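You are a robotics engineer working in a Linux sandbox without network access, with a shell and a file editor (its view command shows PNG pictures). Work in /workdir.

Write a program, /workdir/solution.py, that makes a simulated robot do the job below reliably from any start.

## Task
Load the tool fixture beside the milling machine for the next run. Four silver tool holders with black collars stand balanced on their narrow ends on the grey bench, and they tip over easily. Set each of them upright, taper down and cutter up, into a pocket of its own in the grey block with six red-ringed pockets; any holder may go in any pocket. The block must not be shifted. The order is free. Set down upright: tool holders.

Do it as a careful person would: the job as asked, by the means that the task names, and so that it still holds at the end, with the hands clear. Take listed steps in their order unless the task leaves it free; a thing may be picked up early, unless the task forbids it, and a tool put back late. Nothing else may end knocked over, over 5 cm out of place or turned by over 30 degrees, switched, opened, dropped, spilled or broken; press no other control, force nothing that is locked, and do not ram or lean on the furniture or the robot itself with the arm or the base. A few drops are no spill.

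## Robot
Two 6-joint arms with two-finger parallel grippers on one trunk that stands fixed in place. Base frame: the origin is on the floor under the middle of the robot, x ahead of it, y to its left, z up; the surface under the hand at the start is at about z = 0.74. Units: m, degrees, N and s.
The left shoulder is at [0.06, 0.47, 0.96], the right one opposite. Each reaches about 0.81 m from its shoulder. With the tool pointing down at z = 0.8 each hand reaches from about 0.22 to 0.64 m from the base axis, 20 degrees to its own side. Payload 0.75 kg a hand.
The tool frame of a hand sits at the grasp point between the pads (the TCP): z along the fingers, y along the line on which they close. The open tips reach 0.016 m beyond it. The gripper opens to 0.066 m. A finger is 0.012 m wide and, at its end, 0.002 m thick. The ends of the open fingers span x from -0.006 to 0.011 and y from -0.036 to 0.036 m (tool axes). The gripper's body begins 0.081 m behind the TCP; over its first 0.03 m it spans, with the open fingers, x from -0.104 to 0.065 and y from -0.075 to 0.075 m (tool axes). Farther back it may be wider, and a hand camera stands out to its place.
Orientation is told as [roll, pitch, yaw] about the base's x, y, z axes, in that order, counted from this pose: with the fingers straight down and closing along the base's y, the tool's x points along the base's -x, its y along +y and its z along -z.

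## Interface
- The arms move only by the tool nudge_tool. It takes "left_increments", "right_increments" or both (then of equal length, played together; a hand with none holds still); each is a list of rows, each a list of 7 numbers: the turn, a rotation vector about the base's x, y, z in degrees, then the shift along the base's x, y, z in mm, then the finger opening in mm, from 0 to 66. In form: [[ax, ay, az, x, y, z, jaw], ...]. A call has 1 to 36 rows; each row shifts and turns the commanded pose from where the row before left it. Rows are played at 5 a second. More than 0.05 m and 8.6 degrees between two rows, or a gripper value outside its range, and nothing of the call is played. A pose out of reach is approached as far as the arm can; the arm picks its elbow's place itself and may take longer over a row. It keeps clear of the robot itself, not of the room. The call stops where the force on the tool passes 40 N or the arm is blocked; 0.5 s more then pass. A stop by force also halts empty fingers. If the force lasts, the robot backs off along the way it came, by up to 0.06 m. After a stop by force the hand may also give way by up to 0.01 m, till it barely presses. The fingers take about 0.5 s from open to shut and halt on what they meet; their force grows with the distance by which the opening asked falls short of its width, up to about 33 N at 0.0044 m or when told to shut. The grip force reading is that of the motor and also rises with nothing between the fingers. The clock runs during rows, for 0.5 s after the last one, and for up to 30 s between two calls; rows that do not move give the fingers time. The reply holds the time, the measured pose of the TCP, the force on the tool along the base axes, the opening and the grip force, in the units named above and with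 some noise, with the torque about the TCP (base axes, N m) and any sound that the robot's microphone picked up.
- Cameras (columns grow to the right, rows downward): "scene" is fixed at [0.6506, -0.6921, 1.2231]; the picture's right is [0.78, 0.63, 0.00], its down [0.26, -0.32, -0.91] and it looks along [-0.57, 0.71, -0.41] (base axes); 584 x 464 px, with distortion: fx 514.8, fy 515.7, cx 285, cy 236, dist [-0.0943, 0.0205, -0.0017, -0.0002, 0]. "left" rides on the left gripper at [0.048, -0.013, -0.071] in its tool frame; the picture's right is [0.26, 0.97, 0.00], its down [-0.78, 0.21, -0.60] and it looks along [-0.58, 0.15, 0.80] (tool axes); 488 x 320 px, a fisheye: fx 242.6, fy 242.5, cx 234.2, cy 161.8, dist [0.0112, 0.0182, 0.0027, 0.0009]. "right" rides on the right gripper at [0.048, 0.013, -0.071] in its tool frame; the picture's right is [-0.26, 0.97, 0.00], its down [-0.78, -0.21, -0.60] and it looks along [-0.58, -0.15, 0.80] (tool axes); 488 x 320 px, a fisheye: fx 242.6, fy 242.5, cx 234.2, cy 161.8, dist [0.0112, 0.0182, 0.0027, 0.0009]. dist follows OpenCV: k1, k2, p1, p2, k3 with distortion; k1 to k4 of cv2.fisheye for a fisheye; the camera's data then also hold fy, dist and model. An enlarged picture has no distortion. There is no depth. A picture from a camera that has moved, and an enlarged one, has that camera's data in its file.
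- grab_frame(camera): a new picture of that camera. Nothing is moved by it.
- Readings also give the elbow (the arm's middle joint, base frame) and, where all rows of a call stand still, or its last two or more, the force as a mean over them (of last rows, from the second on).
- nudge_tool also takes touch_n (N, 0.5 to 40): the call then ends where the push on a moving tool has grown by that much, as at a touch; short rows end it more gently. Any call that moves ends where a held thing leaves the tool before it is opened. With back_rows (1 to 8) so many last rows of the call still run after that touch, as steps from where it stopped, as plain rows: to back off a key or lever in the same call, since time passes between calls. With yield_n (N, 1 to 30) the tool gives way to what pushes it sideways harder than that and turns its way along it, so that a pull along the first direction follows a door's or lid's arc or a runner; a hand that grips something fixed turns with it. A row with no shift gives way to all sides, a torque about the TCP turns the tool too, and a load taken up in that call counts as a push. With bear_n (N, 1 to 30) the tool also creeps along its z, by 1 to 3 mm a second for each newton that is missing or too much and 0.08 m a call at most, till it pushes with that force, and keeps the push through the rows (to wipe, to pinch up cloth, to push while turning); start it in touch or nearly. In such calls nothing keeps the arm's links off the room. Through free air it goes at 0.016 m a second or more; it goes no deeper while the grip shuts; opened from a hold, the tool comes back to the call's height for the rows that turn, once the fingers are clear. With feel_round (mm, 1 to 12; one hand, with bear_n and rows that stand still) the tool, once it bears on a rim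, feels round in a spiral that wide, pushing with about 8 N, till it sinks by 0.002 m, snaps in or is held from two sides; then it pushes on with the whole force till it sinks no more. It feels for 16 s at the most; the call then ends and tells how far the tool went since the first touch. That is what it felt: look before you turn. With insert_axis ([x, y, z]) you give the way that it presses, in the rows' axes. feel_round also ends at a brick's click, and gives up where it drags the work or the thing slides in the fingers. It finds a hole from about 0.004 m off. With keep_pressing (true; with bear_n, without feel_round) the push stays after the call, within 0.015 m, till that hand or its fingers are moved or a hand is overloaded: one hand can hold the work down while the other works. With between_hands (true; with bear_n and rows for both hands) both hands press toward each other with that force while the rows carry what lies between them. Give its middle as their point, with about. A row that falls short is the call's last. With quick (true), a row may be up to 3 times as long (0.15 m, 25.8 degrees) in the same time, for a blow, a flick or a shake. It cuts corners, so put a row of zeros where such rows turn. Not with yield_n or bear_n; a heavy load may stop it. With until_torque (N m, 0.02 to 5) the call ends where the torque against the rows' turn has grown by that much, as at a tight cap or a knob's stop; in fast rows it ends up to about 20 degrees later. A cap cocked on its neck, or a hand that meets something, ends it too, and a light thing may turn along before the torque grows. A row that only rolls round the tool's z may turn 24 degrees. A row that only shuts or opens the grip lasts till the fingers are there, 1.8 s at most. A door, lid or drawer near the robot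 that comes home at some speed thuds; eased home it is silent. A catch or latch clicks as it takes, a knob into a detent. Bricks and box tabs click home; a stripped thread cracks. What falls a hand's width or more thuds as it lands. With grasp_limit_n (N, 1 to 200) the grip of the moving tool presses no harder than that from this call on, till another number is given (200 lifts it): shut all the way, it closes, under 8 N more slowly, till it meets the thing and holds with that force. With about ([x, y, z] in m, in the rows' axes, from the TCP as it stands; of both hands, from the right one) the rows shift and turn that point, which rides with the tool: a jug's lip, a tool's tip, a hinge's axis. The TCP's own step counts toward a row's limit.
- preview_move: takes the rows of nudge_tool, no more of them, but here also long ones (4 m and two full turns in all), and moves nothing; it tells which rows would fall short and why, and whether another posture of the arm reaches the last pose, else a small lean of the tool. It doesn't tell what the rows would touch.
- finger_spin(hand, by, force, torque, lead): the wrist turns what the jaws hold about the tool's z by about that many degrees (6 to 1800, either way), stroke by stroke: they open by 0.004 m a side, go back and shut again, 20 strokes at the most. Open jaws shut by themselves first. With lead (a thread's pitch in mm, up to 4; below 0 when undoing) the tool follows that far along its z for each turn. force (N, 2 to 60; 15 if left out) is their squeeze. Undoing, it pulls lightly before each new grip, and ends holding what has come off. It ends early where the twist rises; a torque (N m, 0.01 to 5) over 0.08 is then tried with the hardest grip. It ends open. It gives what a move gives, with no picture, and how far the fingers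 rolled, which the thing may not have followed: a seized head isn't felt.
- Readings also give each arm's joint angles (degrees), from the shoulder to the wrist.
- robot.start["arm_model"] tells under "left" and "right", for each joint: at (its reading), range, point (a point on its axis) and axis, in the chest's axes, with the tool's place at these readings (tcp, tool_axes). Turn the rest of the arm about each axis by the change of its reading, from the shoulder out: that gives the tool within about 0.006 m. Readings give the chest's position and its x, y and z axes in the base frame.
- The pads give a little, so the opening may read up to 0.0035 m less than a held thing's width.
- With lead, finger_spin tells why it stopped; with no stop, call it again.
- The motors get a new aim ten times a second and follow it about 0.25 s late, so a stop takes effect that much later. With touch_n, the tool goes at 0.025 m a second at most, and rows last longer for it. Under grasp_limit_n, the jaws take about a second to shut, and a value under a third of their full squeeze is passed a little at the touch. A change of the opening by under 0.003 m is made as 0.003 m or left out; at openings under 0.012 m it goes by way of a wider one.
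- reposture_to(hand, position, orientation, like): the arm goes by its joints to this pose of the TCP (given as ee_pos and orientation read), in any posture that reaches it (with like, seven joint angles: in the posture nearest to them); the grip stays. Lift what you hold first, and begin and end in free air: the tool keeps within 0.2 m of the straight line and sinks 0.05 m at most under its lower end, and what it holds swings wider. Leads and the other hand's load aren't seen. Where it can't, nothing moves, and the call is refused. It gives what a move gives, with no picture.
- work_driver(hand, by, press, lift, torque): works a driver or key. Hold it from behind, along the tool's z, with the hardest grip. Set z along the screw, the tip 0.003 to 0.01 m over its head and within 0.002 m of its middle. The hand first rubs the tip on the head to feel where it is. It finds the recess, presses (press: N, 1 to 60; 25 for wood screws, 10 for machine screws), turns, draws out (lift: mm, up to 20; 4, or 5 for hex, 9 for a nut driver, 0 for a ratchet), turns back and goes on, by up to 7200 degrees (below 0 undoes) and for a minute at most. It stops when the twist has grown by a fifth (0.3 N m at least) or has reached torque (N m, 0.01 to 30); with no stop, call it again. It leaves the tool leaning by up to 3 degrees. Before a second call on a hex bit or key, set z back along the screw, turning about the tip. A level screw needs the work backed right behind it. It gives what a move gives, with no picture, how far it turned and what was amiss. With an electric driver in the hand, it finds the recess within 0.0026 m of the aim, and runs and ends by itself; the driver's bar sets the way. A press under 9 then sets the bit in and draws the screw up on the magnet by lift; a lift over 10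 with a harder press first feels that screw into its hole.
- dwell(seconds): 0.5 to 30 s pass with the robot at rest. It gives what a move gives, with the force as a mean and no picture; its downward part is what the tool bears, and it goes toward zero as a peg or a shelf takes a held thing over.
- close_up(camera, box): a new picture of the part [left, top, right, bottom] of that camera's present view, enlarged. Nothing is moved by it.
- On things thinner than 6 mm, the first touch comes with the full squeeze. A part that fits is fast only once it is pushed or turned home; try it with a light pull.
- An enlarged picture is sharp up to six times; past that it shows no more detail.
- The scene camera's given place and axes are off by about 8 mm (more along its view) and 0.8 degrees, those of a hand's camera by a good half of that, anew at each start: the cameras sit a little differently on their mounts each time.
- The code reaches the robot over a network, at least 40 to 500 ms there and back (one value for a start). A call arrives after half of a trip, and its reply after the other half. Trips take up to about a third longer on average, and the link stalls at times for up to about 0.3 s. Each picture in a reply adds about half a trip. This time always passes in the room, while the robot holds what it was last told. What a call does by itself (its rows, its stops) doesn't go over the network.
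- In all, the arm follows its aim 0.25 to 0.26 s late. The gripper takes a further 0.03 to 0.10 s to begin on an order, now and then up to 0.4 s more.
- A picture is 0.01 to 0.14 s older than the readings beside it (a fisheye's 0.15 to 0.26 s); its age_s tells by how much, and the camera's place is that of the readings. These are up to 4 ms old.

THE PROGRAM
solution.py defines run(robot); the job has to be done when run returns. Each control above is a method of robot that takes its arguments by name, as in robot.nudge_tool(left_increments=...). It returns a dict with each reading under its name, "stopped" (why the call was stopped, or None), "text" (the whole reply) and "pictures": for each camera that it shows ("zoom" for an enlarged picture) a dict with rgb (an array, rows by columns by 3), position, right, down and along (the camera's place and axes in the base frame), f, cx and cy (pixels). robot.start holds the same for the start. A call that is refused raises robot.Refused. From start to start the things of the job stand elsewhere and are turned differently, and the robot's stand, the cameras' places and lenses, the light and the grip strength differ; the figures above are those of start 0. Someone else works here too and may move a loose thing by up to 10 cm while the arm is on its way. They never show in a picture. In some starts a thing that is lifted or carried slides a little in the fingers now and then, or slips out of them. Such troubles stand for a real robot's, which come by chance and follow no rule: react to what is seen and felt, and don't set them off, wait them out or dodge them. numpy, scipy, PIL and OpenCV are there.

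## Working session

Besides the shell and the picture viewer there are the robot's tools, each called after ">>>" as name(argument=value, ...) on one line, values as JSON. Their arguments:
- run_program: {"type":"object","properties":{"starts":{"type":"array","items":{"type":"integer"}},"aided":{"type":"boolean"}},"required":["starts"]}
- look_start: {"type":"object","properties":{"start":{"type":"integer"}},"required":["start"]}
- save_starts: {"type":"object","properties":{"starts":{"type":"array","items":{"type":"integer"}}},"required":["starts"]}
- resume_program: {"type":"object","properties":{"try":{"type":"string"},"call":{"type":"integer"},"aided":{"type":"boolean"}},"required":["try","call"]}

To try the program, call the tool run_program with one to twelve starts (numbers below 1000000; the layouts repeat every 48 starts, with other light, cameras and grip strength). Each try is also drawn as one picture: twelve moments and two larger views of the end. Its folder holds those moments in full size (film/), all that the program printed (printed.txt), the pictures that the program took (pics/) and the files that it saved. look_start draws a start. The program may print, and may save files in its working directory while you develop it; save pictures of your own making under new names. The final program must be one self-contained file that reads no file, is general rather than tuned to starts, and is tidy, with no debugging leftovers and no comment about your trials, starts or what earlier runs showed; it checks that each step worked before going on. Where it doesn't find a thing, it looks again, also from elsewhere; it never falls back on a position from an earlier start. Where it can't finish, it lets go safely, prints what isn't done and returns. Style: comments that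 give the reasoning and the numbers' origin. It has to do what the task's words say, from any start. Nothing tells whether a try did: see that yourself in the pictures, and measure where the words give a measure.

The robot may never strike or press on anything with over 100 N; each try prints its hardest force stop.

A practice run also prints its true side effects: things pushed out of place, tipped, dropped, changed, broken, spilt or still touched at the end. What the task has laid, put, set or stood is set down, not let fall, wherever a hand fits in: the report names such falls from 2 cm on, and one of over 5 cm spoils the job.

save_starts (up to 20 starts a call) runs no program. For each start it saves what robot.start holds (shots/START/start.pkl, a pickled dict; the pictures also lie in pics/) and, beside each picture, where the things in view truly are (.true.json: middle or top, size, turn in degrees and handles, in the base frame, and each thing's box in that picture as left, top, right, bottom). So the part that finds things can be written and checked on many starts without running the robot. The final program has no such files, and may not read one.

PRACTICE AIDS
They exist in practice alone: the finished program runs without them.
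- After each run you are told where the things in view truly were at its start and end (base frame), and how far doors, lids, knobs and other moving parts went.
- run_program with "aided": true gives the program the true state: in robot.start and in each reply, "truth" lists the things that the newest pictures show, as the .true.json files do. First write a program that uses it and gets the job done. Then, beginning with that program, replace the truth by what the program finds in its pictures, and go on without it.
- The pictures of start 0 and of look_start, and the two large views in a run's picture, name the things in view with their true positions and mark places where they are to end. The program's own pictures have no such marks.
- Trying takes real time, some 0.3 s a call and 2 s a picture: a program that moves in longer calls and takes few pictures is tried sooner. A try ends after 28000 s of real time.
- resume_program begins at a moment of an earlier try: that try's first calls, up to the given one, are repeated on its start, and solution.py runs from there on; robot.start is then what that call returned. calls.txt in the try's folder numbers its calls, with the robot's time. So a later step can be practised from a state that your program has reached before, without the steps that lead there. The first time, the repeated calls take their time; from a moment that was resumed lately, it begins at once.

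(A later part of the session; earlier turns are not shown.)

```bash
cd /workdir/dev; cat src/e_world.py src/f_plan.py
```

```text
# ---------------------------------------------------------------- the cell

class Cell:
    """What is known of the rack, the holders and the arms, and the looking for it."""

    def __init__(self, robot):
        self.robot, self.estimate = robot, Filter()
        self.estimate.reset(("scene", "mount"), sigmas((5, 5, 9), 0.7))
        self.arms = {side: Arm(robot, side, self.estimate) for side in ("left", "right")}
        self.overview = Picture("scene", robot.start["pictures"]["scene"])
        self.rack, self.holders = None, []
        self.bench_edge = 0.43  # the bench reaches at least this far, and as far as its holders

    def other(self, arm):
        return next(other for other in self.arms.values() if other is not arm)

    def seats(self):
        """Where a holder is in each pocket: its flange rests on the ring."""
        seats = apply(self.where(self.rack), POCKETS) - UP * FLANGE_UNDERSIDE
        return np.maximum(seats, [-np.inf, -np.inf, BENCH - FOOT])

    def pocket_of(self, holder):
        """The pocket in which a holder sits upright and right down, if any."""
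        frame = self.where(holder)
        misses = np.linalg.norm(self.seats() + UP * FLANGE_UNDERSIDE
                                - on_axis(frame, [FLANGE_UNDERSIDE]), axis=1)
        return int(misses.argmin()) if misses.min() < 8 * MM and lean(frame) < 6 * DEG else None

    def where(self, thing):
        frame = thing.base @ from_vector(self.estimate[thing])
        return thing.arm.tool() @ frame if thing.arm else frame

    def nut(self, holder):
        return self.where(holder)[:3, 3]

    def put(self, thing, frame, sigma, arm=None):
        """Takes a thing to be at this pose from now on, riding with the arm if given."""
        thing.base, thing.arm = inverse(arm.tool()) @ frame if arm else frame, arm
        self.estimate.reset(thing, sigma)

    def camera(self, name):
        arm = self.arms.get(name)
        given = arm.tool() @ arm.camera_mount if arm else self.overview.given_pose
        return given @ from_vector(self.estimate[name, "mount"])

    def take(self, name):
        """A new picture. A hand camera's pose also tells where its arm has crept to."""
        picture = Picture(name, self.robot.grab_frame(camera=name)["pictures"][name])
        if name in self.arms:
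            arm = self.arms[name]
            arm.angles = arm.backward(picture.given_pose @ inverse(arm.camera_mount))
        return picture

    def enlarge(self, points):
        """The scene camera's enlarged picture round these points, if it has them in view."""
        view = self.overview
        pixels = view.project(apply(inverse(self.camera("scene")), points))
        low = np.maximum(pixels.min(0) - 14, 0)
        high = np.minimum(pixels.max(0) + 14, view.size - 1)
        if (high - low).min() < 20:
            return None
        reply = self.robot.close_up(camera="scene", box=[int(v) for v in (*low, *high)])
        return Picture("scene", reply["pictures"]["zoom"])

    def in_sight(self, picture, points, thing=None, holders=True):
        """Which points (camera's frame) the grippers and the other holders leave in view."""
        camera = self.camera(picture.camera)
        seen = picture.contains(picture.project(points)) & (points[:, 2] > 0)
        for arm in self.arms.values():
            if thing is arm.fingers:
                return seen
        for arm in self.arms.values():
            to_tool = inverse(arm.tool()) @ camera
            for solid in gripper_solids(round(arm.opening / MM))[4 * (picture.camera == arm.side):]:
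                seen &= ~solid.hides(to_tool[:3, 3], apply(to_tool, points))
        rays, ranges = unit(points), np.linalg.norm(points, axis=-1, keepdims=True)
        for other in self.holders:
            if holders and other is not thing:
                balls = on_axis(inverse(camera) @ self.where(other), BALLS[:, 0])
                along = rays @ balls.T
                aside = (balls ** 2).sum(-1) - along ** 2
                seen &= ~((aside < BALLS[:, 1] ** 2) & (along > 0) & (along < ranges)).any(-1)
        return seen

    def match(self, picture, thing):
        """Fits a thing near where it is expected. Returns the fit, and a function
        that hands it to the filter."""
        keys = [thing, (picture.camera, "mount")]
        for arm in {thing.arm, self.arms.get(picture.camera)} - {None}:
            keys += [(arm.side, "joints"), (arm.side, "sag")]

        def predict():
            return inverse(self.camera(picture.camera)) @ self.where(thing)

        def visible(frame):
            rows = thing.outline(inverse(frame)[:3, 3])
            seen = self.in_sight(picture, apply(frame, rows[:, :3]), thing)
            if picture.camera in self.arms and not thing.red:
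                # A black edge doesn't show before a black finger either: look on past it.
                past = 3 * apply(frame, rows[:, :3] + rows[:, 6:9])
                seen &= (rows[:, 9] == 0) | self.in_sight(picture, past, thing, holders=False)
            return rows[seen]

        expected = predict()
        _, slopes = self.estimate.linearise(predict, keys, expected)
        # What the model leaves out (play in the joints, errors of the shapes): 0.5 mm
        # and 0.2 degrees, and 0.5 % of the range since blur changes apparent sizes.
        sight = np.append(inverse(expected)[:3, 3], np.zeros(3)) * 0.005
        noise = np.diag(sigmas(0.5, 0.2) ** 2) + np.outer(sight, sight)
        spread = slopes @ self.estimate.covariance @ slopes.T + noise
        fit = Fit(picture, thing, expected, spread, visible)
        return fit, functools.partial(self.estimate.update, predict, keys, fit, noise)

    def see(self, picture, thing):
        """Updates a thing from a picture. True if it is there, False if it isn't, and
        None if too little of its place is in view to tell."""
        if picture is None:
            return None
        fit, accept = self.match(picture, thing)
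        if fit.count < (50 if thing.red else 30):
            return None
        if fit.share < (0.7 if thing.red else 0.6) or fit.contrast < (0.7 if thing.red else 0.35):
            return False
        accept()
        return True

    def review(self, picture):
        """Updates all things from a picture, and seeks those that are missing or gone."""
        if not self.rack or self.see(picture, self.rack) is False:
            self.find_rack(picture)
        gone = [holder for holder in self.holders
                if not holder.arm and self.see(picture, holder) is False]
        kept = [holder for holder in self.holders if holder not in gone]
        if len(kept) < HOLDER_COUNT:
            self.holders = list(kept)
            self.find_standing(picture)
            # One poor view doesn't prove a holder gone; finding it close by does.
            for found in self.holders[len(kept):]:
                apart = [np.linalg.norm(self.nut(found) - self.nut(old)) for old in gone]
                if min(apart, default=1) < 0.12:
                    self.estimate.forget(gone.pop(np.argmin(apart)))
            self.holders += gone
        return gone

    def drop(self, holder):
        self.holders.remove(holder)
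        self.estimate.forget(holder)

    def find_rack(self, picture):
        """Seeks the six rings over the whole bench, in a view as from straight above."""
        to_camera = inverse(self.camera(picture.camera))
        cell = 3 * MM
        radius = np.hypot(*np.mgrid[-12:13, -12:13]) * cell
        ring, hole = (radius > RING_INNER) & (radius < RING_OUTER), radius < RING_INNER
        pattern = (ring / ring.sum() - 0.7 * hole / hole.sum()).astype(np.float32)
        grid = bench_grid(cell, BENCH + RACK_HEIGHT)
        red = sample(picture.redness, picture.project(apply(to_camera, grid)))
        rings = cv2.filter2D(np.fmax(red, picture.redness.min()) - picture.redness.min(), -1, pattern)
        rings = cv2.dilate(rings, np.ones((3, 3)))  # the view's scale is a little off
        options = []
        for turn in spin(2, np.arange(0, 180, 3) * DEG):
            steps = np.round(POCKETS @ turn.T / cell).astype(int)
            total = sum(np.roll(rings, -step[:2], (0, 1)) for step in steps)
            options.append((total.max(), pose(turn, grid.reshape(-1, 3)[total.argmax()])))
        merit, frame = max(options, key=lambda option: option[0])
        rack = Thing(rack_outline)
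        self.put(rack, frame, sigmas((15, 15, 0.5), (0.1, 0.1, 4)))
        fit, accept = self.match(picture, rack)
        # Two thirds of the rings would also fit a rack that stands one row further on.
        if fit.share * fit.count > 0.7 * len(rack_outline(UP)):
            accept()
            if self.rack:
                self.estimate.forget(self.rack)
            self.rack = rack
            return True
        self.estimate.forget(rack)
        return False

    def likely_holders(self, picture, frames, most):
        """The poses, among many, at which a picture looks most like a holder."""
        to_camera = inverse(self.camera(picture.camera))
        # Turn each about its axis to face the camera; then all that are seen
        # from the same angle to their axis share one outline.
        views = to_camera @ frames
        nuts = views[:, :3, 3]
        eyes = -np.einsum("nji,nj->ni", views[:, :3, :3], nuts)
        views = views @ pose(spin(2, np.arctan2(eyes[:, 1], eyes[:, 0])))
        # A quick sieve: the nut is dark all across, and darker than the flange.
        probes = np.array([(12, -9, 0), (12, 9, 0), (16, 0, 0),
                           (8, -18, -35), (8, 18, -35), (22, 0, -39)]) * MM
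        dark = sample(picture.darkness, picture.project(apply(views, probes)))
        chosen = np.flatnonzero(dark[:, :3].min(1) - np.median(dark[:, 3:], axis=1) > 0.2)
        chosen = chosen[self.in_sight(picture, nuts[chosen])]
        slant = np.round(np.arccos(unit(eyes[chosen])[:, 2]) / (6 * DEG))
        merit = np.zeros(len(frames))
        for value in np.unique(slant):
            group = chosen[slant == value]
            away = np.median(np.linalg.norm(eyes[group], axis=1))
            rows = holder_outline(spin(1, value * 6 * DEG)[:, 2] * away)
            merit[group] = contrast(picture, rows, views[group], False)
        best = []
        while len(best) < most and merit.max() > 0.35:
            best.append(frames[merit.argmax()])
            apart = np.linalg.norm(np.cross(nuts, unit(nuts[merit.argmax()])), axis=1)
            merit[apart < 20 * MM] = 0
        return best

    def find_standing(self, picture):
        """Adds the holders that a picture shows standing where none is known."""
        frames = shift(bench_grid(3 * MM, BENCH - FOOT).reshape(-1, 3))
        for frame in self.likely_holders(picture, frames, 7):
            self.admit(picture, frame, sigmas((10, 10, 0.5), (0.1, 0.1, 0)))

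    def admit(self, picture, frame, sigma):
        """Adds a holder at about this pose, if there is room and the picture bears it out."""
        holder = Thing(holder_outline)
        self.put(holder, frame, sigma)
        fit, accept = self.match(picture, holder)
        middle = on_axis(self.camera(picture.camera) @ fit.frame, [MIDDLE])
        apart = [np.linalg.norm(on_axis(self.where(other), [MIDDLE]) - middle)
                 for other in self.holders]
        if (min(apart, default=1) > 42 * MM and fit.count > 45
                and fit.share > 0.6 and fit.contrast > 0.4):
            accept()
            self.holders.append(holder)
            self.bench_edge = max(self.bench_edge, middle[0, 0])
        else:
            self.estimate.forget(holder)


def bench_grid(cell, height):
    xs, ys = (np.arange(low, high, cell) for low, high in WORK_AREA)
    return np.stack(np.broadcast_arrays(xs[:, None], ys, height), -1)


# ---------------------------------------------------------------- planning

TILTS = np.array([0, 12, 24, 34, 44, 52, 60, 66]) * DEG  # beyond, the camera meets the rack
SWINGS = np.arange(-120, 121, 10) * DEG  # of the tool's heading from the arm's bearing
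GRIP_POINT = np.array([3, 0, 2]) * MM    # the middle of the pads, in the tool frame
JAW_RELEASE = 52 * MM                    # 10 mm free on each side of the nut
HOVER = BENCH + RACK_HEIGHT - FOOT + 16 * MM  # at this height a holder clears the rack
OVER_ALL = BENCH + 185 * MM              # 18 mm over a seated holder's cutter


def turned(heading, tilt, roll=0.0):
    """The tool's axes when it tilts from straight down toward a heading."""
    return spin(2, heading) @ spin(0, roll) @ spin(1, np.pi - tilt)


def bearing(arm, place):
    return np.arctan2(place[1] - arm.shoulder[1], place[0] - arm.shoulder[0])


def grips_at(arm, place, point=GRIP_POINT):
    """Tool poses, by tilt and swing, that bring a point of the tool to a place."""
    return pose(turned(bearing(arm, place) + SWINGS, TILTS[:, None]), place) @ shift(-point)


def tightness(room, scale):
    """A cost that is small while room is over a few times scale, and steep below zero."""
    return np.exp(-np.maximum(room, 0) / scale) + 10 * np.maximum(-room, 0) / scale


def balls_of(frame):
    return np.column_stack([on_axis(frame, BALLS[:, 0]), BALLS[:, 1]])


def gaps_to_balls(tools, opening, balls):
    """The gap between the gripper, at each pose, and each ball (x, y, z, radius)."""
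    local = apply(inverse(tools), balls[:, :3])
    solids = gripper_solids(round(opening / MM))
    return np.min([solid.distance(local) for solid in solids], axis=0) - balls[:, 3]


def gripper_corners(tools, opening):
    return apply(tools, np.vstack([solid.corners for solid in gripper_solids(round(opening / MM))]))


def gaps_to_furniture(cell, points):
    """The gaps between points and the bench, the rack, the robot's stand and the machine."""
    # Measured in pictures: the stand's plate, the arms' feet, and the machine's
    # column, which stands to the left at least 0.1 m behind the bench.
    gaps = [points[..., 2] - BENCH,
            np.maximum(points[..., 0] - 0.175, points[..., 2] - 0.835),
            np.maximum(cell.bench_edge + 0.1 - points[..., 0], 0.17 - points[..., 1])]
    for arm in cell.arms.values():
        gaps.append(np.linalg.norm(points[..., :2] - arm.shoulder[:2], axis=-1) - 0.1)
    if cell.rack:
        rack = cell.where(cell.rack)
        beside = np.abs((points - rack[:3, 3]) @ rack[:3, :2]) - RACK_HALF
        gaps.append(np.maximum(beside.max(-1), points[..., 2] - BENCH - RACK_HEIGHT))
    return np.min(gaps, axis=0)


def arm_balls(arm):
    """Balls that cover an arm's gripper and forearm."""
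    hand = on_axis(arm.tool(), [-0.02, -0.1, -arm.lengths[2]])
    upper = spin(2, arm.angles[0]) @ spin(1, -arm.angles[1])
    forearm = np.linspace(hand[-1], arm.shoulder + arm.lengths[0] * upper[:, 0], 5)[1:]
    return np.column_stack([np.vstack([hand, forearm]), [0.06, 0.12, 0.06] + [0.05] * 4])


def find_way(cell, arm, target):
    """Poses that lead clear of everything to a target, with what the arm carries.

    The straight way is bent at two points, which are drawn at random, ever closer
    round the best pair. A carried holder keeps its tilt, so it stays upright."""
    ends = []
    for frame in (arm.tool(), target):
        heading, roll, tilt = Rotation.from_matrix(frame[:3, :3] @ spin(1, np.pi)).as_euler("ZXY")
        ahead = bearing(arm, frame[:3, 3])
        ends.append([*frame[:3, 3], ahead + wrap(heading - ahead), -tilt, roll])
    carried = next((holder for holder in cell.holders if holder.arm is arm), None)
    balls = np.vstack([arm_balls(cell.other(arm))] + [
        balls_of(cell.where(holder)) for holder in cell.holders if holder is not carried])

    def bent(bends, count):
        shares = [np.interp(np.linspace(0, 1, count), (0, 0.25, 0.75, 1), peak)
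                  for peak in ((0, 1, 0, 0), (0, 0, 1, 0))]
        way = np.linspace(*ends, count) + np.transpose(shares) @ bends
        return pose(turned(*np.moveaxis(way[..., 3:], -1, 0)), way[..., :3])

    def judge(tools):
        corners = gripper_corners(tools, arm.opening)
        gap = np.minimum(gaps_to_balls(tools, arm.opening, balls).min(-1),
                         gaps_to_furniture(cell, corners).min(-1))
        if carried:
            load = on_axis(tools @ inverse(arm.tool()) @ cell.where(carried), BALLS[:, 0])
            apart = np.linalg.norm(load[..., None, :] - balls[:, :3], axis=-1) - balls[:, 3]
            room = np.minimum(apart.min(-1), gaps_to_furniture(cell, load)) - BALLS[:, 1]
            gap, low = np.minimum(gap, room.min(-1)), 0
        else:  # an empty hand stays over all holders, since one may have been moved
            low = np.maximum(OVER_ALL - corners[..., 2].min(-1), 0)
        margin = arm.margin(tools)
        swing = (np.diff(arm.backward(tools), axis=-2) ** 2).sum((-1, -2)) * tools.shape[-3]
        length = np.linalg.norm(np.diff(tools[..., :3, 3], axis=-2), axis=-1).sum(-1)
        risk = 8 * tightness(gap - 4 * MM, 10 * MM) + 2 * tightness(margin, 3 * DEG) + 50 * low
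        return 2 * length + 0.3 * np.sqrt(swing) + risk.mean(-1), gap, margin

    chance, best = np.random.default_rng(0), np.zeros((2, 6))
    spread = np.array([0.06, 0.06, 0.06, 20 * DEG, 0 if carried else 10 * DEG, 0])
    for _ in range(3):
        for scale in (1, 0.6, 0.35, 0.2):
            bends = best + scale * spread * chance.normal(size=(60, 2, 6))
            bends[:4] = best + np.array([0, 0.04, 0.08, 0.12])[:, None, None] * np.eye(6)[2] * scale
            best = bends[judge(bent(bends, 21))[0].argmin()]
        way = bent(best, 81)
        _, gap, margin = judge(way)
        if (gap.min() > min(6 * MM, gap[[0, -1]].min() - 2 * MM)
                and margin.min() > min(0, margin[0]) - 3 * DEG):
            return way[1:]
    raise Trouble(f"the {arm.side} arm has no clear way")


def lookout(cell, arm, place, distance, tilt, swing):
    """A pose over all holders, near this tilt and swing, from which the hand camera has
    a place in the part of its view that the fingers leave free, 19 degrees off their line."""
    best = np.inf, None
    for extra in (0, 0.04, 0.08, 0.14, 0.2, 0.3):
        sight = arm.camera_mount[:3, 3] + (distance + extra) * spin(1, -19 * DEG)[:, 2]
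        tools = grips_at(arm, place, sight)
        corners = gripper_corners(tools, JAW_OPEN)
        gap = np.min([corners[..., 2].min(-1) - OVER_ALL,
                      gaps_to_furniture(cell, corners).min(-1) - 15 * MM,
                      gaps_to_balls(tools, JAW_OPEN, arm_balls(cell.other(arm))).min(-1) - 0.05], axis=0)
        cost = (2 * np.abs(TILTS[:, None] - tilt) + np.abs(SWINGS - swing) + 8 * extra
                + 100 * (gap < 0) + 100 * (arm.margin(tools) < 4 * DEG))
        if cost.min() < min(best[0], 100):
            best = cost.min(), tools.reshape(-1, 4, 4)[cost.argmin()]
    return best[1]


def gap_cost(gap):
    return np.where(gap < 4 * MM, np.inf, 6 * tightness(gap, 8 * MM))


def judge_grips(cell, arm, grips, opening, frames):
    """The cost of taking or leaving a holder with these tool poses, and the gap that
    the gripper then leaves to a holder at each of the frames."""
    # The hand comes in along its fingers and lifts straight up, or the reverse.
    tools = np.array([shift(UP * lift) @ grips for lift in (0, 0.04, HOVER + FOOT - BENCH)]
                     + [grips @ shift(-UP * back) for back in (0.03, 0.06)])
    margin, elbow = arm.margin(tools).min(0), arm.backward(tools)[..., 2].min(0)
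    cost = (np.where(margin < 0, np.inf, 2 * tightness(margin, 6 * DEG))
            + 6 * tightness(elbow - arm.LOWEST[2], 10 * DEG)  # stops by friction, see paced
            + gap_cost(gaps_to_furniture(cell, gripper_corners(tools, opening)).min((0, -1))))
    gaps = [gaps_to_balls(tools, opening, balls_of(frame)).min((0, -1)) for frame in frames]
    return cost + 0.3 * SWINGS ** 2, np.reshape(gaps, (len(frames), *cost.shape))


def sites(cell):
    """Where a holder may be set down: the six pockets, then three places on the bench
    left of the rack, where one arm can leave it for the other."""
    row = [np.column_stack(np.broadcast_arrays(x, np.arange(0.3, -0.05, -0.01), BENCH - FOOT))
           for x in (0.29, 0.35, 0.41)]
    free = [np.cumprod(gaps_to_furniture(cell, places - UP * 0.05) > 0.06).sum() for places in row]
    return np.vstack([cell.seats(), *(places[count - 1] for places, count in zip(row, free))])


def plan(cell):
    """The cheapest moves that seat all standing holders, or else as many as can be.

    A move is (holder, arm, tilt, swing, site). Dijkstra's search goes over the sets
    of taken places, which are the sites and the places where the holders stand."""
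    frames, holders = list(shift(sites(cell))), {}
    goals, pockets = frozenset(range(len(frames))), frozenset(range(len(POCKETS)))
    for holder in cell.holders:
        pocket = cell.pocket_of(holder)
        holders[len(frames) if pocket is None else pocket] = holder
        frames += [cell.where(holder)] * (pocket is None)
    places, arms = np.array(frames)[:, :3, 3], list(cell.arms.values())

    @functools.lru_cache(maxsize=None)
    def judged(index):
        opening = JAW_RELEASE if index in pockets else JAW_OPEN
        costs, gaps = map(np.array, zip(*(
            judge_grips(cell, arm, grips_at(arm, places[index]), opening, frames) for arm in arms)))
        gaps[:, np.linalg.norm(places - places[index], axis=1) < 0.06] = 0
        # The camera sees a holder's lean best with the tool tilted a little.
        return costs + 1.5 * (TILTS[:, None] - 22 * DEG) ** 2, gaps

    @functools.lru_cache(maxsize=None)
    def costs_among(index, others):
        costs, gaps = judged(index)
        return costs + gap_cost(gaps[:, list(others)].min(1, initial=1))

    ticket, done, best = itertools.count(), set(), (np.inf, [])
    queue = [(0, next(ticket), frozenset(holders), [])]
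    while queue and best[0]:
        total, _, taken, moves = heapq.heappop(queue)
        if taken in done:
            continue
        done.add(taken)
        if len(taken - pockets) < best[0]:
            best = len(taken - pockets), moves
        for source, goal in itertools.product(taken, goals - taken):
            others = taken - {source}
            pick = costs_among(source, others)
            both = pick.min(-1) + costs_among(goal, others).min(-1)
            way = np.unravel_index(both.argmin(), both.shape)
            if both[way] < np.inf:
                move = (holders.get(source), arms[way[0]], TILTS[way[1]],
                        SWINGS[pick[way].argmin()], goal)
                # A move as such costs as much as the tightest grip; balancing costs double.
                cost = total + both[way] + (4 if goal in pockets else 8)
                heapq.heappush(queue, (cost, next(ticket), others | {goal}, moves + [move]))
    return best[1]


def best_site(cell, holder, wanted):
    """The site and heading for a holder as it now sits in the fingers."""
    arm, options = holder.arm, []
    others = [cell.where(other) for other in cell.holders if other is not holder]
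    for index, place in enumerate(sites(cell)):
        if all(np.linalg.norm(balls_of(other)[:, :2] - place[:2], axis=1).min() > 0.05 for other in others):
            headings = bearing(arm, place) + SWINGS
            grips = pose(spin(2, headings), place) @ inverse(cell.where(holder)) @ arm.tool()
            costs, gaps = judge_grips(cell, arm, grips, JAW_RELEASE, others)
            costs += gap_cost(gaps.min(0, initial=1))
            extra = 0 if index == wanted else 3 if index < len(POCKETS) else 12
            options.append((costs.min() + extra, index, headings[costs.argmin()]))
    if min(options)[0] == np.inf:
        raise Trouble(f"the {arm.side} arm reaches no place for its holder")
    return min(options)[1:]
```

```bash
cd /workdir/dev; cat src/g_job.py; cat hooks.py rec.py common.py
```

```text
# ---------------------------------------------------------------- the job

class Job:
    """The steps of the work. Each raises Trouble if its check fails."""

    def __init__(self, robot):
        self.cell = Cell(robot)

    def travel(self, arm, target, step=30 * MM):
        arm.follow(find_way(self.cell, arm, target), step)

    def look_at(self, arm, place, distance, tilt, swing):
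        """A hand camera's picture of a place."""
        self.park(self.cell.other(arm))
        target = lookout(self.cell, arm, place, distance, tilt, swing)
        if target is None:
            raise Trouble(f"the {arm.side} camera can't be brought to see {place.round(2)}")
        self.travel(arm, target)
        return self.cell.take(arm.side)

    def park(self, arm):
        """Takes an arm up and to its own side, out of the scene camera's line of sight."""
        eye = self.cell.overview.given_pose[:3, 3]
        sight = unit(np.array([0.36, -0.08, BENCH - FOOT]) - eye)
        places = np.array([[0.3, np.sign(arm.shoulder[1]) * y, 1.1] for y in (0.44, 0.66)])
        aside = np.linalg.norm(np.cross(places - eye, sight), axis=1)
        place = places[np.minimum(aside, 0.12).argmax()]
        if np.linalg.norm(arm.tool()[:3, 3] - place) > 0.05:
            self.travel(arm, pose(turned(bearing(arm, place), 0.0), place), 40 * MM)

    def survey(self):
        cell = self.cell
        start = {name: Picture(name, data) for name, data in cell.robot.start["pictures"].items()}
        for side, arm in cell.arms.items():
            cell.see(start[side], arm.fingers)
        cell.find_rack(start["scene"])
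        cell.see(cell.enlarge(apply(cell.where(cell.rack), POCKETS * 1.6)), cell.rack)
        # Views of the rack in different postures tell each arm's errors apart.
        for arm in cell.arms.values():
            for tilt, swing in np.array([(15, 0), (40, -40), (40, 40)]) * DEG:
                cell.review(self.look_at(arm, cell.where(cell.rack)[:3, 3], 0.27, tilt, swing))

    def search(self):
        cell = self.cell
        for arm in cell.arms.values():
            self.park(arm)
        cell.review(cell.take("scene"))
        for y, x in itertools.product((0.22, 0.02, -0.2, -0.42), (0.28, 0.46)):
            if len(cell.holders) >= HOLDER_COUNT:
                return
            arm = cell.arms["left" if y > 0 else "right"]
            cell.review(self.look_at(arm, np.array([x, y, BENCH + 0.06]), 0.3, 15 * DEG, 0))

    def pick(self, holder, arm, tilt, swing):
        """Grips a holder by its nut and lifts it."""
        cell = self.cell
        planned = cell.nut(holder)
        if holder in cell.review(self.look_at(arm, planned, 0.17, tilt, swing)):
            cell.drop(holder)
        heading = bearing(arm, planned) + swing

        def grip(back):
            return pose(turned(heading, tilt), cell.nut(holder)) @ shift(-GRIP_POINT - UP * back)

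        for back, step in ((60 * MM, 20 * MM), (25 * MM, 10 * MM), (0, 7 * MM)):
            if holder not in cell.holders or np.linalg.norm(cell.nut(holder) - planned) > 15 * MM:
                raise Trouble("a holder isn't where it was")
            arm.follow(find_way(cell, arm, grip(back)) if back > 0.05
                       else straight(arm.tool(), grip(back)), step)
            cell.estimate.loosen(holder, sigmas((1, 1, 0), 0))
            if not cell.see(cell.take(arm.side), holder):
                raise Trouble("a holder isn't where it was")
        arm.settle(grip(0), 1.2 * MM)
        arm.grip(*np.array([54, 44, 40, 36, 32, 28, 22, 0]) * MM)
        if abs(arm.opening - NUT_WIDTH + 2 * MM) > 5 * MM:
            raise Trouble("the fingers didn't close on the nut")
        cell.put(holder, pose(spin(2, heading), cell.where(holder)[:3, 3]), sigmas(1.5, (2, 2, 0)), arm)
        self.check_grip(holder)
        arm.line(shift(UP * (HOVER - cell.where(holder)[2, 3])) @ arm.tool(), 12 * MM, load=1)
        self.check_grip(holder)
        self.check_aim(holder)

    def check_grip(self, holder):
        """Sees how a holder sits in the fingers, where it may have slid."""
        cell, arm = self.cell, holder.arm
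        if arm.opening < 20 * MM:
            raise Trouble("a holder has slipped out of the fingers")
        picture = cell.take(arm.side)
        for slide in (0.7, 8):
            cell.estimate.loosen(holder, sigmas((slide, 0.2, slide), (0.2, slide, 0)))
            if cell.see(picture, holder):
                cell.see(picture, cell.rack)
                return
        raise Trouble("the holder can't be seen in the fingers")

    def check_aim(self, holder):
        cell = self.cell
        picture = cell.enlarge(apply(cell.where(holder), box((-50, 50), (-50, 50), (-150, 15)).corners))
        cell.see(picture, cell.rack)
        cell.see(picture, holder)

    def place(self, holder, wanted):
        """Carries a holder to a site, lowers it till it rests, and lets go."""
        cell, arm = self.cell, holder.arm
        index, heading = best_site(cell, holder, wanted)

        def site():
            return sites(cell)[index]

        def over(height):
            return pose(spin(2, heading), site() + UP * height) @ inverse(cell.where(holder)) @ arm.tool()

        hover = HOVER - site()[2]
        self.travel(arm, over(hover), 22 * MM)
        for height, within in ((hover, 3 * MM), (40 * MM, 2 * MM), (14 * MM, 1.2 * MM)):
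            if height < hover:
                arm.line(over(height), 8 * MM)
            self.check_grip(holder)
            self.check_aim(holder)
            arm.settle(over(height), within)
        arm.line(over(0), 4 * MM)
        arm.line(over(-1 * MM), 4 * MM, load=0)
        self.check_grip(holder)
        self.check_aim(holder)
        arm.grip(*np.array([28, 32, 36, 44]) * MM, JAW_RELEASE)
        cell.put(holder, shift(site()), sigmas(2, (1.5, 1.5, 0)))
        arm.line(arm.tool() @ shift(-UP * 60 * MM), 12 * MM)
        arm.line(shift(UP * 60 * MM) @ arm.tool(), 20 * MM)
        arm.grip(JAW_OPEN)
        self.check_aim(holder)

    def recover(self):
        cell = self.cell
        for holder in list(cell.holders):
            if holder.arm:
                for _ in range(3):
                    cell.take("scene")
                    cell.robot.dwell(seconds=1)
                raise RuntimeError("lost")
        for arm in cell.arms.values():
            arm.grip(JAW_OPEN)
            low = OVER_ALL - gripper_corners(arm.tool(), JAW_OPEN)[:, 2].min()
            if low > 0:
                arm.line(shift(UP * low) @ arm.tool(), 15 * MM)
        cell.review(cell.take("scene"))

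    def work(self):
        self.survey()
        for _ in range(8):
            try:
                if len(self.cell.holders) < HOLDER_COUNT:
                    self.search()
                moves = plan(self.cell)
                if not moves:
                    break
                holder, arm, tilt, swing, goal = moves[0]
                self.pick(holder, arm, tilt, swing)
                self.place(holder, goal)
            except Trouble as trouble:
                print(trouble)
                self.recover()


def run(robot):
    Job(robot).work()

# ---- development hooks ----
import traceback as _tb, time as _time
np.set_printoptions(precision=1, suppress=True, linewidth=220)
_S = []
def _snapshot(c, p, t):
    things = [a.fingers for a in c.arms.values()] + [c.rack] + c.holders
    name = lambda k: k if isinstance(k, tuple) else (things.index(k) if k in things else ('x', id(k)))
    return dict(v=2, call=len(c.robot.log) - 1, cam=p.camera, thing=things.index(t), blocks={name(k): v for k, v in c.estimate.blocks.items()},
                state=c.estimate.state.copy(), cov=c.estimate.covariance.astype('f8'),
                arms={s: (a.angles.copy(), a.opening, a.load) for s, a in c.arms.items()},
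                things=[x and (x.base.copy(), x.arm and x.arm.side) for x in things])
_D = dict(f=None, cell=None, n=0)
def _say(*a):
    if _D['f'] is None: _D['f'] = open('dbg.txt', 'w')
    c = _D['cell']; L = getattr(c.robot, 'log', []) if c else []
    print(f'[{len(L)-1}]', *a, file=_D['f'], flush=True)
def _truth(c, near):
    for n, k, r in c.robot.log[::-1][:1]:
        T = r.get('truth') or []
        if isinstance(T, dict): T = [x for v in T.values() for x in (v['things'] if isinstance(v, dict) else v)]
        T = [x for x in T if x['name'] == near[0]]
        if T: return min(T, key=lambda x: np.linalg.norm(np.array(x['centre']) - near[1]))
def _wrap(cls, name):
    def deco(fn):
        old = getattr(cls, name); setattr(cls, name, lambda *a, **k: fn(old, *a, **k))
    return deco
@_wrap(Cell, '__init__')
def _(old, s, r): old(s, r); _D['cell'] = s
@_wrap(Cell, 'match')
def _(old, s, p, t, *a, **k):
    out = old(s, p, t, *a, **k); _D['fit'] = out[0]; return out
@_wrap(Cell, 'see')
def _(old, s, p, t, *a, **k):
    if p is None: return old(s, p, t, *a, **k)
    rel = lambda: inverse(s.camera(p.camera)) @ s.where(t) @ shift(UP * (-0.038 if t in s.holders else 0))
    sn = _snapshot(s, p, t); b = rel(); r = old(s, p, t, *a, **k); f = _D['fit']; sn['result'] = r; _S.append(sn)
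    if r is None and not t.arm: return r
    name = 'rack' if t.red else f'h{s.holders.index(t)}' if t in s.holders else 'fing'
    msg = f"  see {p.camera[0]}{'z' if p.dist is None else ' '} {name} {r} {f.count}/{f.share:.2f}/{f.contrast:.2f} sur {getattr(f,'surprise',0):.1f} upd {s.camera(p.camera)[:3,:3]@(rel()-b)[:3,3]/MM}"
    if name != 'fing':
        mid = on_axis(s.where(t), [-0.035 if t.red else -0.038])[0]; x = _truth(s, ('tool holder rack' if t.red else 'tool holder', mid))
        if x: msg += f" err {(mid-x['centre'])/MM} tilt {x['tilt']}/{lean(s.where(t))/DEG:.1f} z {x['foot_top_z'][0]}"
        if t.arm: msg += f" nut {(inverse(t.arm.tool())@s.where(t))[:3,3]/MM} ax {np.arcsin((inverse(t.arm.tool())@s.where(t))[:2,2])/DEG} foot {on_axis(s.where(t),[FOOT])[0]/MM}"
    _say(msg); return r
@_wrap(Arm, 'follow')
def _(old, s, tools, *a, **k):
    try: return old(s, tools, *a, **k)
    finally:
        e = to_vector(inverse(tools[-1]) @ s.tool())
        _say(f" move {s.side[0]} to {tools[-1][:3,3]/MM} miss {(s.tool()-tools[-1])[:3,3]/MM} {np.linalg.norm(e[3:])/DEG:.1f}deg F {s.force} w {s.opening/MM:.1f} el {s.angles[2]/DEG:.0f} t {s.robot.log[-1][2].get('clock')}")
@_wrap(Arm, 'grip')
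def _(old, s, *a, **k):
    old(s, *a, **k); _say(f" grip {s.side[0]} {a[-1]/MM:.0f} -> {s.opening/MM:.1f} N {s.robot.log[-1][2].get(s.side+'_grasp_force')}")
@_wrap(Job, 'pick')
def _(old, s, h, arm, tilt, swing):
    _say(f'PICK h{s.cell.holders.index(h)} {arm.side} tilt {tilt/DEG:.0f} swing {swing/DEG:.0f} at {s.cell.nut(h)/MM}'); return old(s, h, arm, tilt, swing)
@_wrap(Job, 'place')
def _(old, s, h, site):
    arm = h.arm; _say(f'PLACE {site}'); r = old(s, h, site)
    _say('  joints', s.cell.estimate[arm.side, 'joints'] / DEG, 'sag', (s.cell.estimate[arm.side, 'sag'] / DEG).round(2).tolist()); return r
_T0 = Trouble.__init__
def _T(s, *a): _T0(s, *a); _say('TROUBLE', *a)
Trouble.__init__ = _T
_run1 = run
def run(robot):
    t0 = _time.process_time()
    try: _run1(robot)
    except Exception: _say(_tb.format_exc()); print('EXC', _tb.format_exc()[-300:])
    _pk.dump(_S, open('snaps.pkl', 'wb'))
    _say('cpu', round(_time.process_time() - t0), 'clock', [r['clock'] for n, k, r in robot.log if 'clock' in r][-1])

# ---- development recorder ----
import pickle as _pk
class _Rec:
    def __init__(s, robot):
        s._r = robot; s.start = robot.start; s.Refused = robot.Refused; s.log = [('start', {}, robot.start)]
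    def __getattr__(s, n):
        f = getattr(s._r, n)
        def g(**k):
            r = f(**k); s.log.append((n, k, r)); return r
        return g
_run0 = run
def run(robot):
    r = _Rec(robot)
    try:
        _run0(r)
    finally:
        _pk.dump(r.log, open('log.pkl', 'wb'))
import pickle, json, numpy as np, cv2
def load(s):
    d=pickle.load(open(f'/workdir/shots/{s}/start.pkl','rb'))
    t={c:json.load(open(f'/workdir/shots/{s}/pics/000_{c}.true.json'))['things'] for c in ('scene','left','right')}
    return d,t
def montage(ims, cols, fn, rgb=True):
    h=max(i.shape[0] for i in ims); w=max(i.shape[1] for i in ims)
    rows=(len(ims)+cols-1)//cols
    M=np.zeros((rows*h,cols*w,3),np.uint8)
    for k,i in enumerate(ims):
        M[k//cols*h:k//cols*h+i.shape[0],k%cols*w:k%cols*w+i.shape[1]]=i
    cv2.imwrite(fn,M[...,::-1] if rgb else M)
def log(run):
    import glob
    return pickle.load(open(sorted(glob.glob(f'/workdir/runs/{run}/log.pkl'))[0],'rb'))
def snaps(run):
    import os
    f=f'/workdir/dev/snaps/{run}.pkl'
    return pickle.load(open(f if os.path.exists(f) else f'/workdir/runs/{run}/snaps.pkl','rb'))
def restore(S,L,d):
    class R: pass
    r=R(); r.start=L[0][2]; c=S.Cell(r)
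    things=[a.fingers for a in c.arms.values()]+[S.Thing(S.rack_outline)]+[S.Thing(S.holder_outline) for _ in d['things'][3:]]
    for t,x in zip(things,d['things']):
        if x: t.base,t.arm=x[0],c.arms.get(x[1])
    c.rack,c.holders=things[2],things[3:]
    c.estimate.blocks={(k if isinstance(k,tuple) else things[k]):v for k,v in d['blocks'].items()}; c.estimate.state=d['state'].copy(); c.estimate.covariance=d['cov'].copy()
    if 'v' not in d:
        for h in c.holders:
            fr=h.base@S.from_vector(c.estimate[h])@S.shift([0,0,0.119]); h.base=fr
            if h.arm: c.estimate.reset(h,S.sigmas(3,(4,4,0)))
            else: c.estimate.reset(h,S.sigmas((3,3,1),(0.3,0.3,0)))
    for s,a in c.arms.items(): a.angles,a.opening,a.load=d['arms'][s]
    pics=L[d['call']][2]['pictures']; p=S.Picture(d['cam'],pics.get('zoom') or pics[d['cam']])
    return c,p,things[d['thing']]
```

```bash
cd /workdir; ls runs | tail -20; ls runs/009_start10 runs/009_start10/film; ls runs/009_start10/pics | tail; cat dev/p1.py dev/draw.py; tail -40 runs/009_start10/dbg.txt
```

```text
008_start1
008_start2
008_start3
008_start4
008_start5
008_start6
008_start7
008_start8
009_start1
009_start10
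009_start11
009_start12
009_start13
009_start20
009_start24
009_start29
009_start3
009_start4
009_start6
009_start8
runs/009_start10:
calls.txt
dbg.txt
film
film.png
log.pkl
pics
printed.txt
snaps.pkl
solution.py

runs/009_start10/film:
00_0s.png
01_23s.png
02_45s.png
03_61s.png
04_80s.png
05_97s.png
06_112s.png
07_132s.png
08_158s.png
09_190s.png
10_213s.png
11_218s.png
155_left.json
155_left.png
159_left.json
159_left.png
162_scene.json
162_scene.png
164_scene.json
164_scene.png
166_scene.json
166_scene.png
from common import *; from sol import *; import time, sys
class R: pass
def truecell(s):
    d,t=load(s); r=R(); r.start=d; c=Cell(r)
    for x in t['scene']:
        if x['name']=='tool holder':
            h=Thing(holder_outline); c.put(h,shift([*x['centre'][:2],BENCH-FOOT]),sigmas(1,1)); c.holders.append(h); c.bench_edge=max(c.bench_edge,x['centre'][0])
        elif 'rack' in x['name']:
            c.rack=Thing(rack_outline); c.put(c.rack,pose(spin(2,x['yaw']*DEG+(0 if x['size'][0]<x['size'][1] else np.pi/2)),[*x['centre'][:2],0.81]),sigmas(1,1))
    return c
if __name__=='__main__':
  for s in range(36):
    c=truecell(s); y0=c.where(c.rack)
    if s!=9:
        c.find_rack(c.overview); R_=c.where(c.rack).copy(); R_[:3,3]=y0[:3,3]; c.put(c.rack,R_,sigmas(1,1))
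    t0=time.time(); m=plan(c)
    print(s,len(m),' | '.join(f'{a.side[0]} t{t/DEG:.0f} {s1/DEG:.0f} p{g}' for h,a,t,s1,g in m),round(time.time()-t0,1))
import numpy as np, cv2
def draw(S,c,p,things,scale=1.0,extra=()):
    im=cv2.resize(p.rgb.astype(np.uint8),None,fx=scale,fy=scale)
    for th in things:
        fr=S.inverse(c.camera(p.camera))@c.where(th); rows=th.outline(S.inverse(fr)[:3,3]); P=S.apply(fr,rows[:,:3]); ok=c.in_sight(p,P,th)
        for u in p.project(P[ok]): cv2.circle(im,tuple(int(round(v)) for v in (u+0.5)*scale-0.5),1,(0,255,0),-1)
    for P in extra:
        u=p.project(S.apply(S.inverse(c.camera(p.camera)),np.array([P])))[0]; cv2.circle(im,tuple(int(v) for v in u*scale),4,(255,255,0),1)
    return im
def drawfit(S,c,p,th,size=520):
    f,_=c.match(p,th); fr=f.frame; rows=f.rows
    U=p.project(S.apply(fr,rows[:,:3])); ppm=p.focal[0]*1e-3/np.median(np.linalg.norm(S.apply(fr,rows[:,:3]),axis=1)); reach=max(ppm,1.5)
    e,n,ok=S.find_edges(p,rows,fr,th.red,reach); ok&=np.abs(((e-U)*n).sum(-1))<reach/2
    mid=(U.min(0)+U.max(0))/2; half=(U.max(0)-U.min(0)).max()/2*1.3+5; k=size/2/half
    im=cv2.warpAffine(p.rgb.astype(np.uint8),np.array([[k,0,-k*(mid[0]-half)],[0,k,-k*(mid[1]-half)]]),(size,size),flags=cv2.INTER_CUBIC)
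    im=(255*(im/255.)**0.7).astype(np.uint8)
    for u,o in zip((U-mid+half)*k,ok): cv2.circle(im,tuple(int(round(v)) for v in u),2,(0,255,0) if o else (255,0,255),-1)
    cv2.putText(im,f'{f.count}/{f.share:.2f}/{f.contrast:.2f}',(3,15),0,0.5,(255,255,0),1)
    return im
                                                                 ~~^^^^^^^^^^^^^^
  File "solution.py", line 1323, in _
    _say(f'PICK h{s.cell.holders.index(h)} {arm.side} tilt {tilt/DEG:.0f} swing {swing/DEG:.0f} at {s.cell.nut(h)/MM}'); return old(s, h, arm, tilt, swing)
                                                                                                                                ~~~^^^^^^^^^^^^^^^^^^^^^^^^
  File "solution.py", line 1180, in pick
    arm.line(shift(UP * (HOVER - cell.where(holder)[2, 3])) @ arm.tool(), 12 * MM, load=1)
    ~~~~~~~~^^^^^^^^^^^^^^^^^^^^^^^^^^^^^^^^^^^^^^^^^^^^^^^^^^^^^^^^^^^^^^^^^^^^^^^^^^^^^^
  File "solution.py", line 618, in line
    self.follow(straight(self.tool(), target), step, load)
    ~~~~~~~~~~~^^^^^^^^^^^^^^^^^^^^^^^^^^^^^^^^^^^^^^^^^^^
  File "solution.py", line 1292, in <lambda>
    old = getattr(cls, name); setattr(cls, name, lambda *a, **k: fn(old, *a, **k))
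                                                                 ~~^^^^^^^^^^^^^^
  File "solution.py", line 1314, in _
    try: return old(s, tools, *a, **k)
                ~~~^^^^^^^^^^^^^^^^^^^
  File "solution.py", line 570, in follow
    self.send(aims + aims[-1:], [self.jaw] * (len(aims) + 1))
    ~~~~~~~~~^^^^^^^^^^^^^^^^^^^^^^^^^^^^^^^^^^^^^^^^^^^^^^^^
  File "solution.py", line 611, in send
    raise Trouble(f"the {self.side} arm was stopped: {reply['stopped']}")
<run_path>.Trouble: the left arm was stopped: stopped in row 6 (left hand): the held thing left the tool; the commanded pose is now the measured one

During handling of the above exception, another exception occurred:

Traceback (most recent call last):
  File "solution.py", line 1334, in run
    try: _run1(robot)
         ~~~~~^^^^^^^
  File "solution.py", line 1266, in run
    Job(robot).work()
    ~~~~~~~~~~~~~~~^^
  File "solution.py", line 1262, in work
    self.recover()
    ~~~~~~~~~~~~^^
  File "solution.py", line 1240, in recover
    raise RuntimeError("lost")
RuntimeError: lost

[140] cpu 31 clock 218.4
```

View /workdir/start0/pics/000_scene.png

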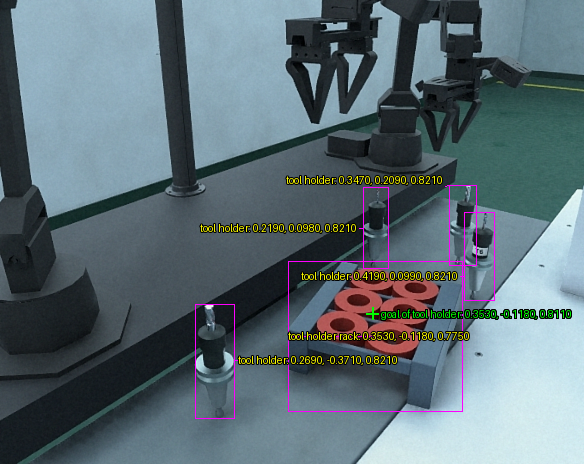

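View /workdir/runs/009_start10/pics/166_scene.png

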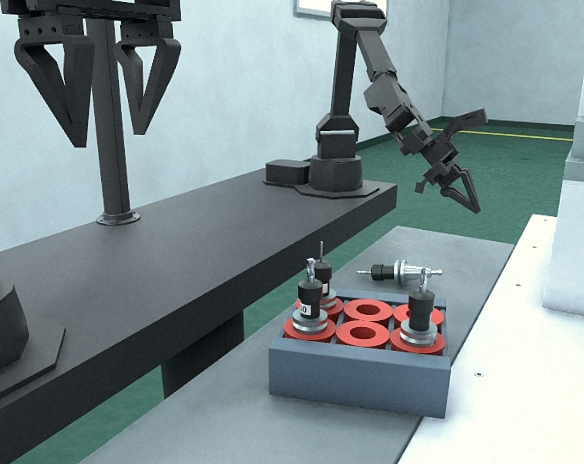

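```bash
cd /workdir; for d in runs/009*; do grep -B7 -m1 "left the tool" $d/dbg.txt | cut -c1-230 | sed "s|^|$(basename $d) |"; done; cat dev/s1.py dev/slides.py
```

```text
009_start1 [53]  move r to [236.   47.7 883.1] miss [0.2 1.3 0.8] 0.2deg F [ -3.8 -15.6   2.2] w 65.8 el 76 t 104.0
009_start1 [54]   see r  h3 True 153/0.92/0.76 sur 0.2 upd [-0.1 -0.1  0. ] err [-5.2  1.   0.1] tilt 0/0.0 z 0.74
009_start1 [55]  move r to [248.   54.7 862.4] miss [0.3 0.3 0.1] 0.3deg F [ -3.  -15.7   3.1] w 65.8 el 75 t 106.2
009_start1 [56]   see r  h3 True 140/0.92/0.87 sur 0.7 upd [ 0.  -0.4  0.1] err [-5.2  0.6  0.1] tilt 0/0.0 z 0.74
009_start1 [57]  grip r 0 -> 31.7 N 20.1
009_start1 [58]   see r  h3 True 119/0.92/0.92 sur 0.7 upd [0.1 0.4 0.1] err [-5.4  0.3  0.2] tilt 1/0.8 z 0.74 nut [ 4.9 -0.3  1.5] ax [-34.8   0.8] foot [246.4  53.2 740.2]
009_start1 [58]   see r  rack True 60/0.97/0.98 sur 0.7 upd [-0.  -0.1  0.1] err [-5.8 -0.1  0. ] tilt 0/0.0 z 0.74
009_start1 [59] TROUBLE the right arm was stopped: stopped in row 5 (right hand): the held thing left the tool; the commanded pose is now the measured one
009_start10 [127]   see l  h1 True 128/0.95/0.86 sur 0.9 upd [-0.4 -0.1  0.1] err [ 0.2 -5.6  0.4] tilt 0/0.0 z 0.74
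009_start10 [128]  move l to [448.  204.5 862.9] miss [-0.1 -0.8  1.5] 0.3deg F [-9.3  9.   3.2] w 66.0 el 102 t 206.6
009_start10 [129]   see l  h1 True 126/0.96/0.92 sur 0.8 upd [-0.2 -0.1  0.1] err [ 0.  -5.8  0.4] tilt 0/0.0 z 0.74
009_start10 [130]  move l to [447.8 204.3 863. ] miss [-1.4  0.2 -0.8] 0.2deg F [ 1.4 -1.2  5.5] w 66.0 el 102 t 207.8
009_start10 [131]  move l to [447.8 204.3 863. ] miss [ 0.4 -0.1  0.2] 0.2deg F [-8.8  9.9  2.6] w 66.0 el 102 t 208.8
009_start10 [132]  grip l 0 -> 31.0 N 32.8
009_start10 [133]   see l  h1 True 106/0.97/0.96 sur 0.9 upd [-0.6  0.6  0.5] err [-0.5 -6.2  0.6] tilt 1/0.9 z 0.74 nut [4.2 0.4 0. ] ax [-44.7   0.7] foot [447.1 203.6 740.6]
009_start10 [134] TROUBLE the left arm was stopped: stopped in row 6 (left hand): the held thing left the tool; the commanded pose is now the measured one
009_start20 [90]   see r  h2 True 140/0.94/0.80 sur 0.6 upd [-0.   0.2 -0.1] err [ 3.   0.9 -0. ] tilt 0/0.0 z 0.74
009_start20 [91]  move r to [ 413.3 -470.1  886. ] miss [ 0.7 -0.2  0.1] 0.3deg F [ 1.5 -1.3  6.3] w 65.9 el 113 t 204.8
009_start20 [92]   see r  h2 True 141/0.94/0.78 sur 0.6 upd [ 0.2 -0.3 -0. ] err [ 3.2  0.6 -0. ] tilt 0/0.1 z 0.74
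009_start20 [93]  move r to [ 418.7 -470.4  861.6] miss [ 0.1 -0.1  1.4] 0.2deg F [1.9 0.2 6. ] w 65.9 el 113 t 207.7
009_start20 [94]   see r  h2 True 141/0.96/0.82 sur 0.6 upd [-0.1  0.1  0. ] err [ 3.1  0.7 -0. ] tilt 0/0.1 z 0.74
009_start20 [95]  grip r 0 -> 31.0 N 25.3
009_start20 [96]   see r  h2 True 113/0.96/0.87 sur 0.3 upd [-0.1 -0.1  0.4] err [ 2.9  0.4 -0.2] tilt 0/0.3 z 0.74 nut [ 2.8 -0.   2. ] ax [-12.1  -0.3] foot [ 415.6 -470.3  739.8]
009_start20 [97] TROUBLE the right arm was stopped: stopped in row 6 (right hand): the held thing left the tool; the commanded pose is now the measured one
009_start29 [24]  move r to [337.7  52.5 862.3] miss [ 0.9  1.4 -0.5] 0.2deg F [-11.  -17.3   0.1] w 65.9 el 63 t 73.4
009_start29 [25]   see r  h3 True 171/0.93/0.85 sur 1.3 upd [-0.4 -0.3  0.3] err [ 0.7 -2.4  0.3] tilt 0/0.0 z 0.74
009_start29 [26]  move r to [337.6  52.3 862.4] miss [ 1.2 -0.3 -2.1] 0.6deg F [11.7 17.4 -4.8] w 65.9 el 63 t 75.0
009_start29 [27]  move r to [337.6  52.3 862.4] miss [-0.   0.6  1.1] 0.1deg F [11.8 21.2 -3.3] w 65.9 el 63 t 76.1
009_start29 [28]  move r to [337.6  52.3 862.4] miss [-0.   0.6  0.6] 0.2deg F [11.2 19.9 -3.2] w 65.9 el 63 t 77.2
009_start29 [29]  grip r 0 -> 31.0 N 25.1
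009_start29 [30]   see r  h3 True 147/0.92/0.91 sur 0.5 upd [-0.5 -0.6  0.3] err [ 0.6 -2.8  0.9] tilt 0/0.1 z 0.74 nut [ 2.5 -0.4  1.5] ax [-24.   0.] foot [336.7  50.1 740.9]
009_start29 [31] TROUBLE the right arm was stopped: stopped in row 8 (right hand): the held thing left the tool; the commanded pose is now the measured one
from common import *; import sys
for run in sys.argv[1:]:
    L=log(run); i=[i for i,(n,k,r) in enumerate(L) if r.get('stopped')][0]; s=list(L[i][1])[0].split('_')[0]
    print(run,'rows',len(L[i][1][s+'_increments']),'dz',np.cumsum(np.array(L[i][1][s+'_increments'])[:,5]).round()[:9])
    P=np.array(L[i][2][s+'_ee_pos'])
    for n,k,r in L[i:i+5]:
        if 'clock' in r and n!='grab_frame': print('  ',n,r['clock'],r[s+'_ee_pos'],r[s+'_gripper_width'],r[s+'_grasp_force'],[l for l in r['text'].split('\n') if 'sound' in l or 'heard' in l])
        else: print('  ',min([x for x in r['truth'] if x['name']=='tool holder'],key=lambda x:np.linalg.norm(x['centre']-P)))
import sys,re,glob,numpy as np
for d in sorted(sum((glob.glob(f'/workdir/runs/{a}') for a in sys.argv[1:]),[])):
    T=open(d+'/dbg.txt').read().split('] PICK')[1:]; out=[]
    for t in T:
        v=np.array([[float(x) for x in (a+' '+b).split()] for a,b in re.findall(r'True.* nut \[(.*?)\] ax \[(.*?)\]',t)])
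        N=re.findall(r'grip . 0 -> \S+ N (\S+)',t)
        if len(v)>2: dv=v[min(len(v)-1,6)]-v[0]; out.append('%s N%s t%.0f: %.0f,%.0f/%.0f'%(t.split()[1][0],N[0][:2],-v[0,3],dv[0],dv[2],dv[3]))
    print(d.split('/')[-1],' | '.join(out))
```

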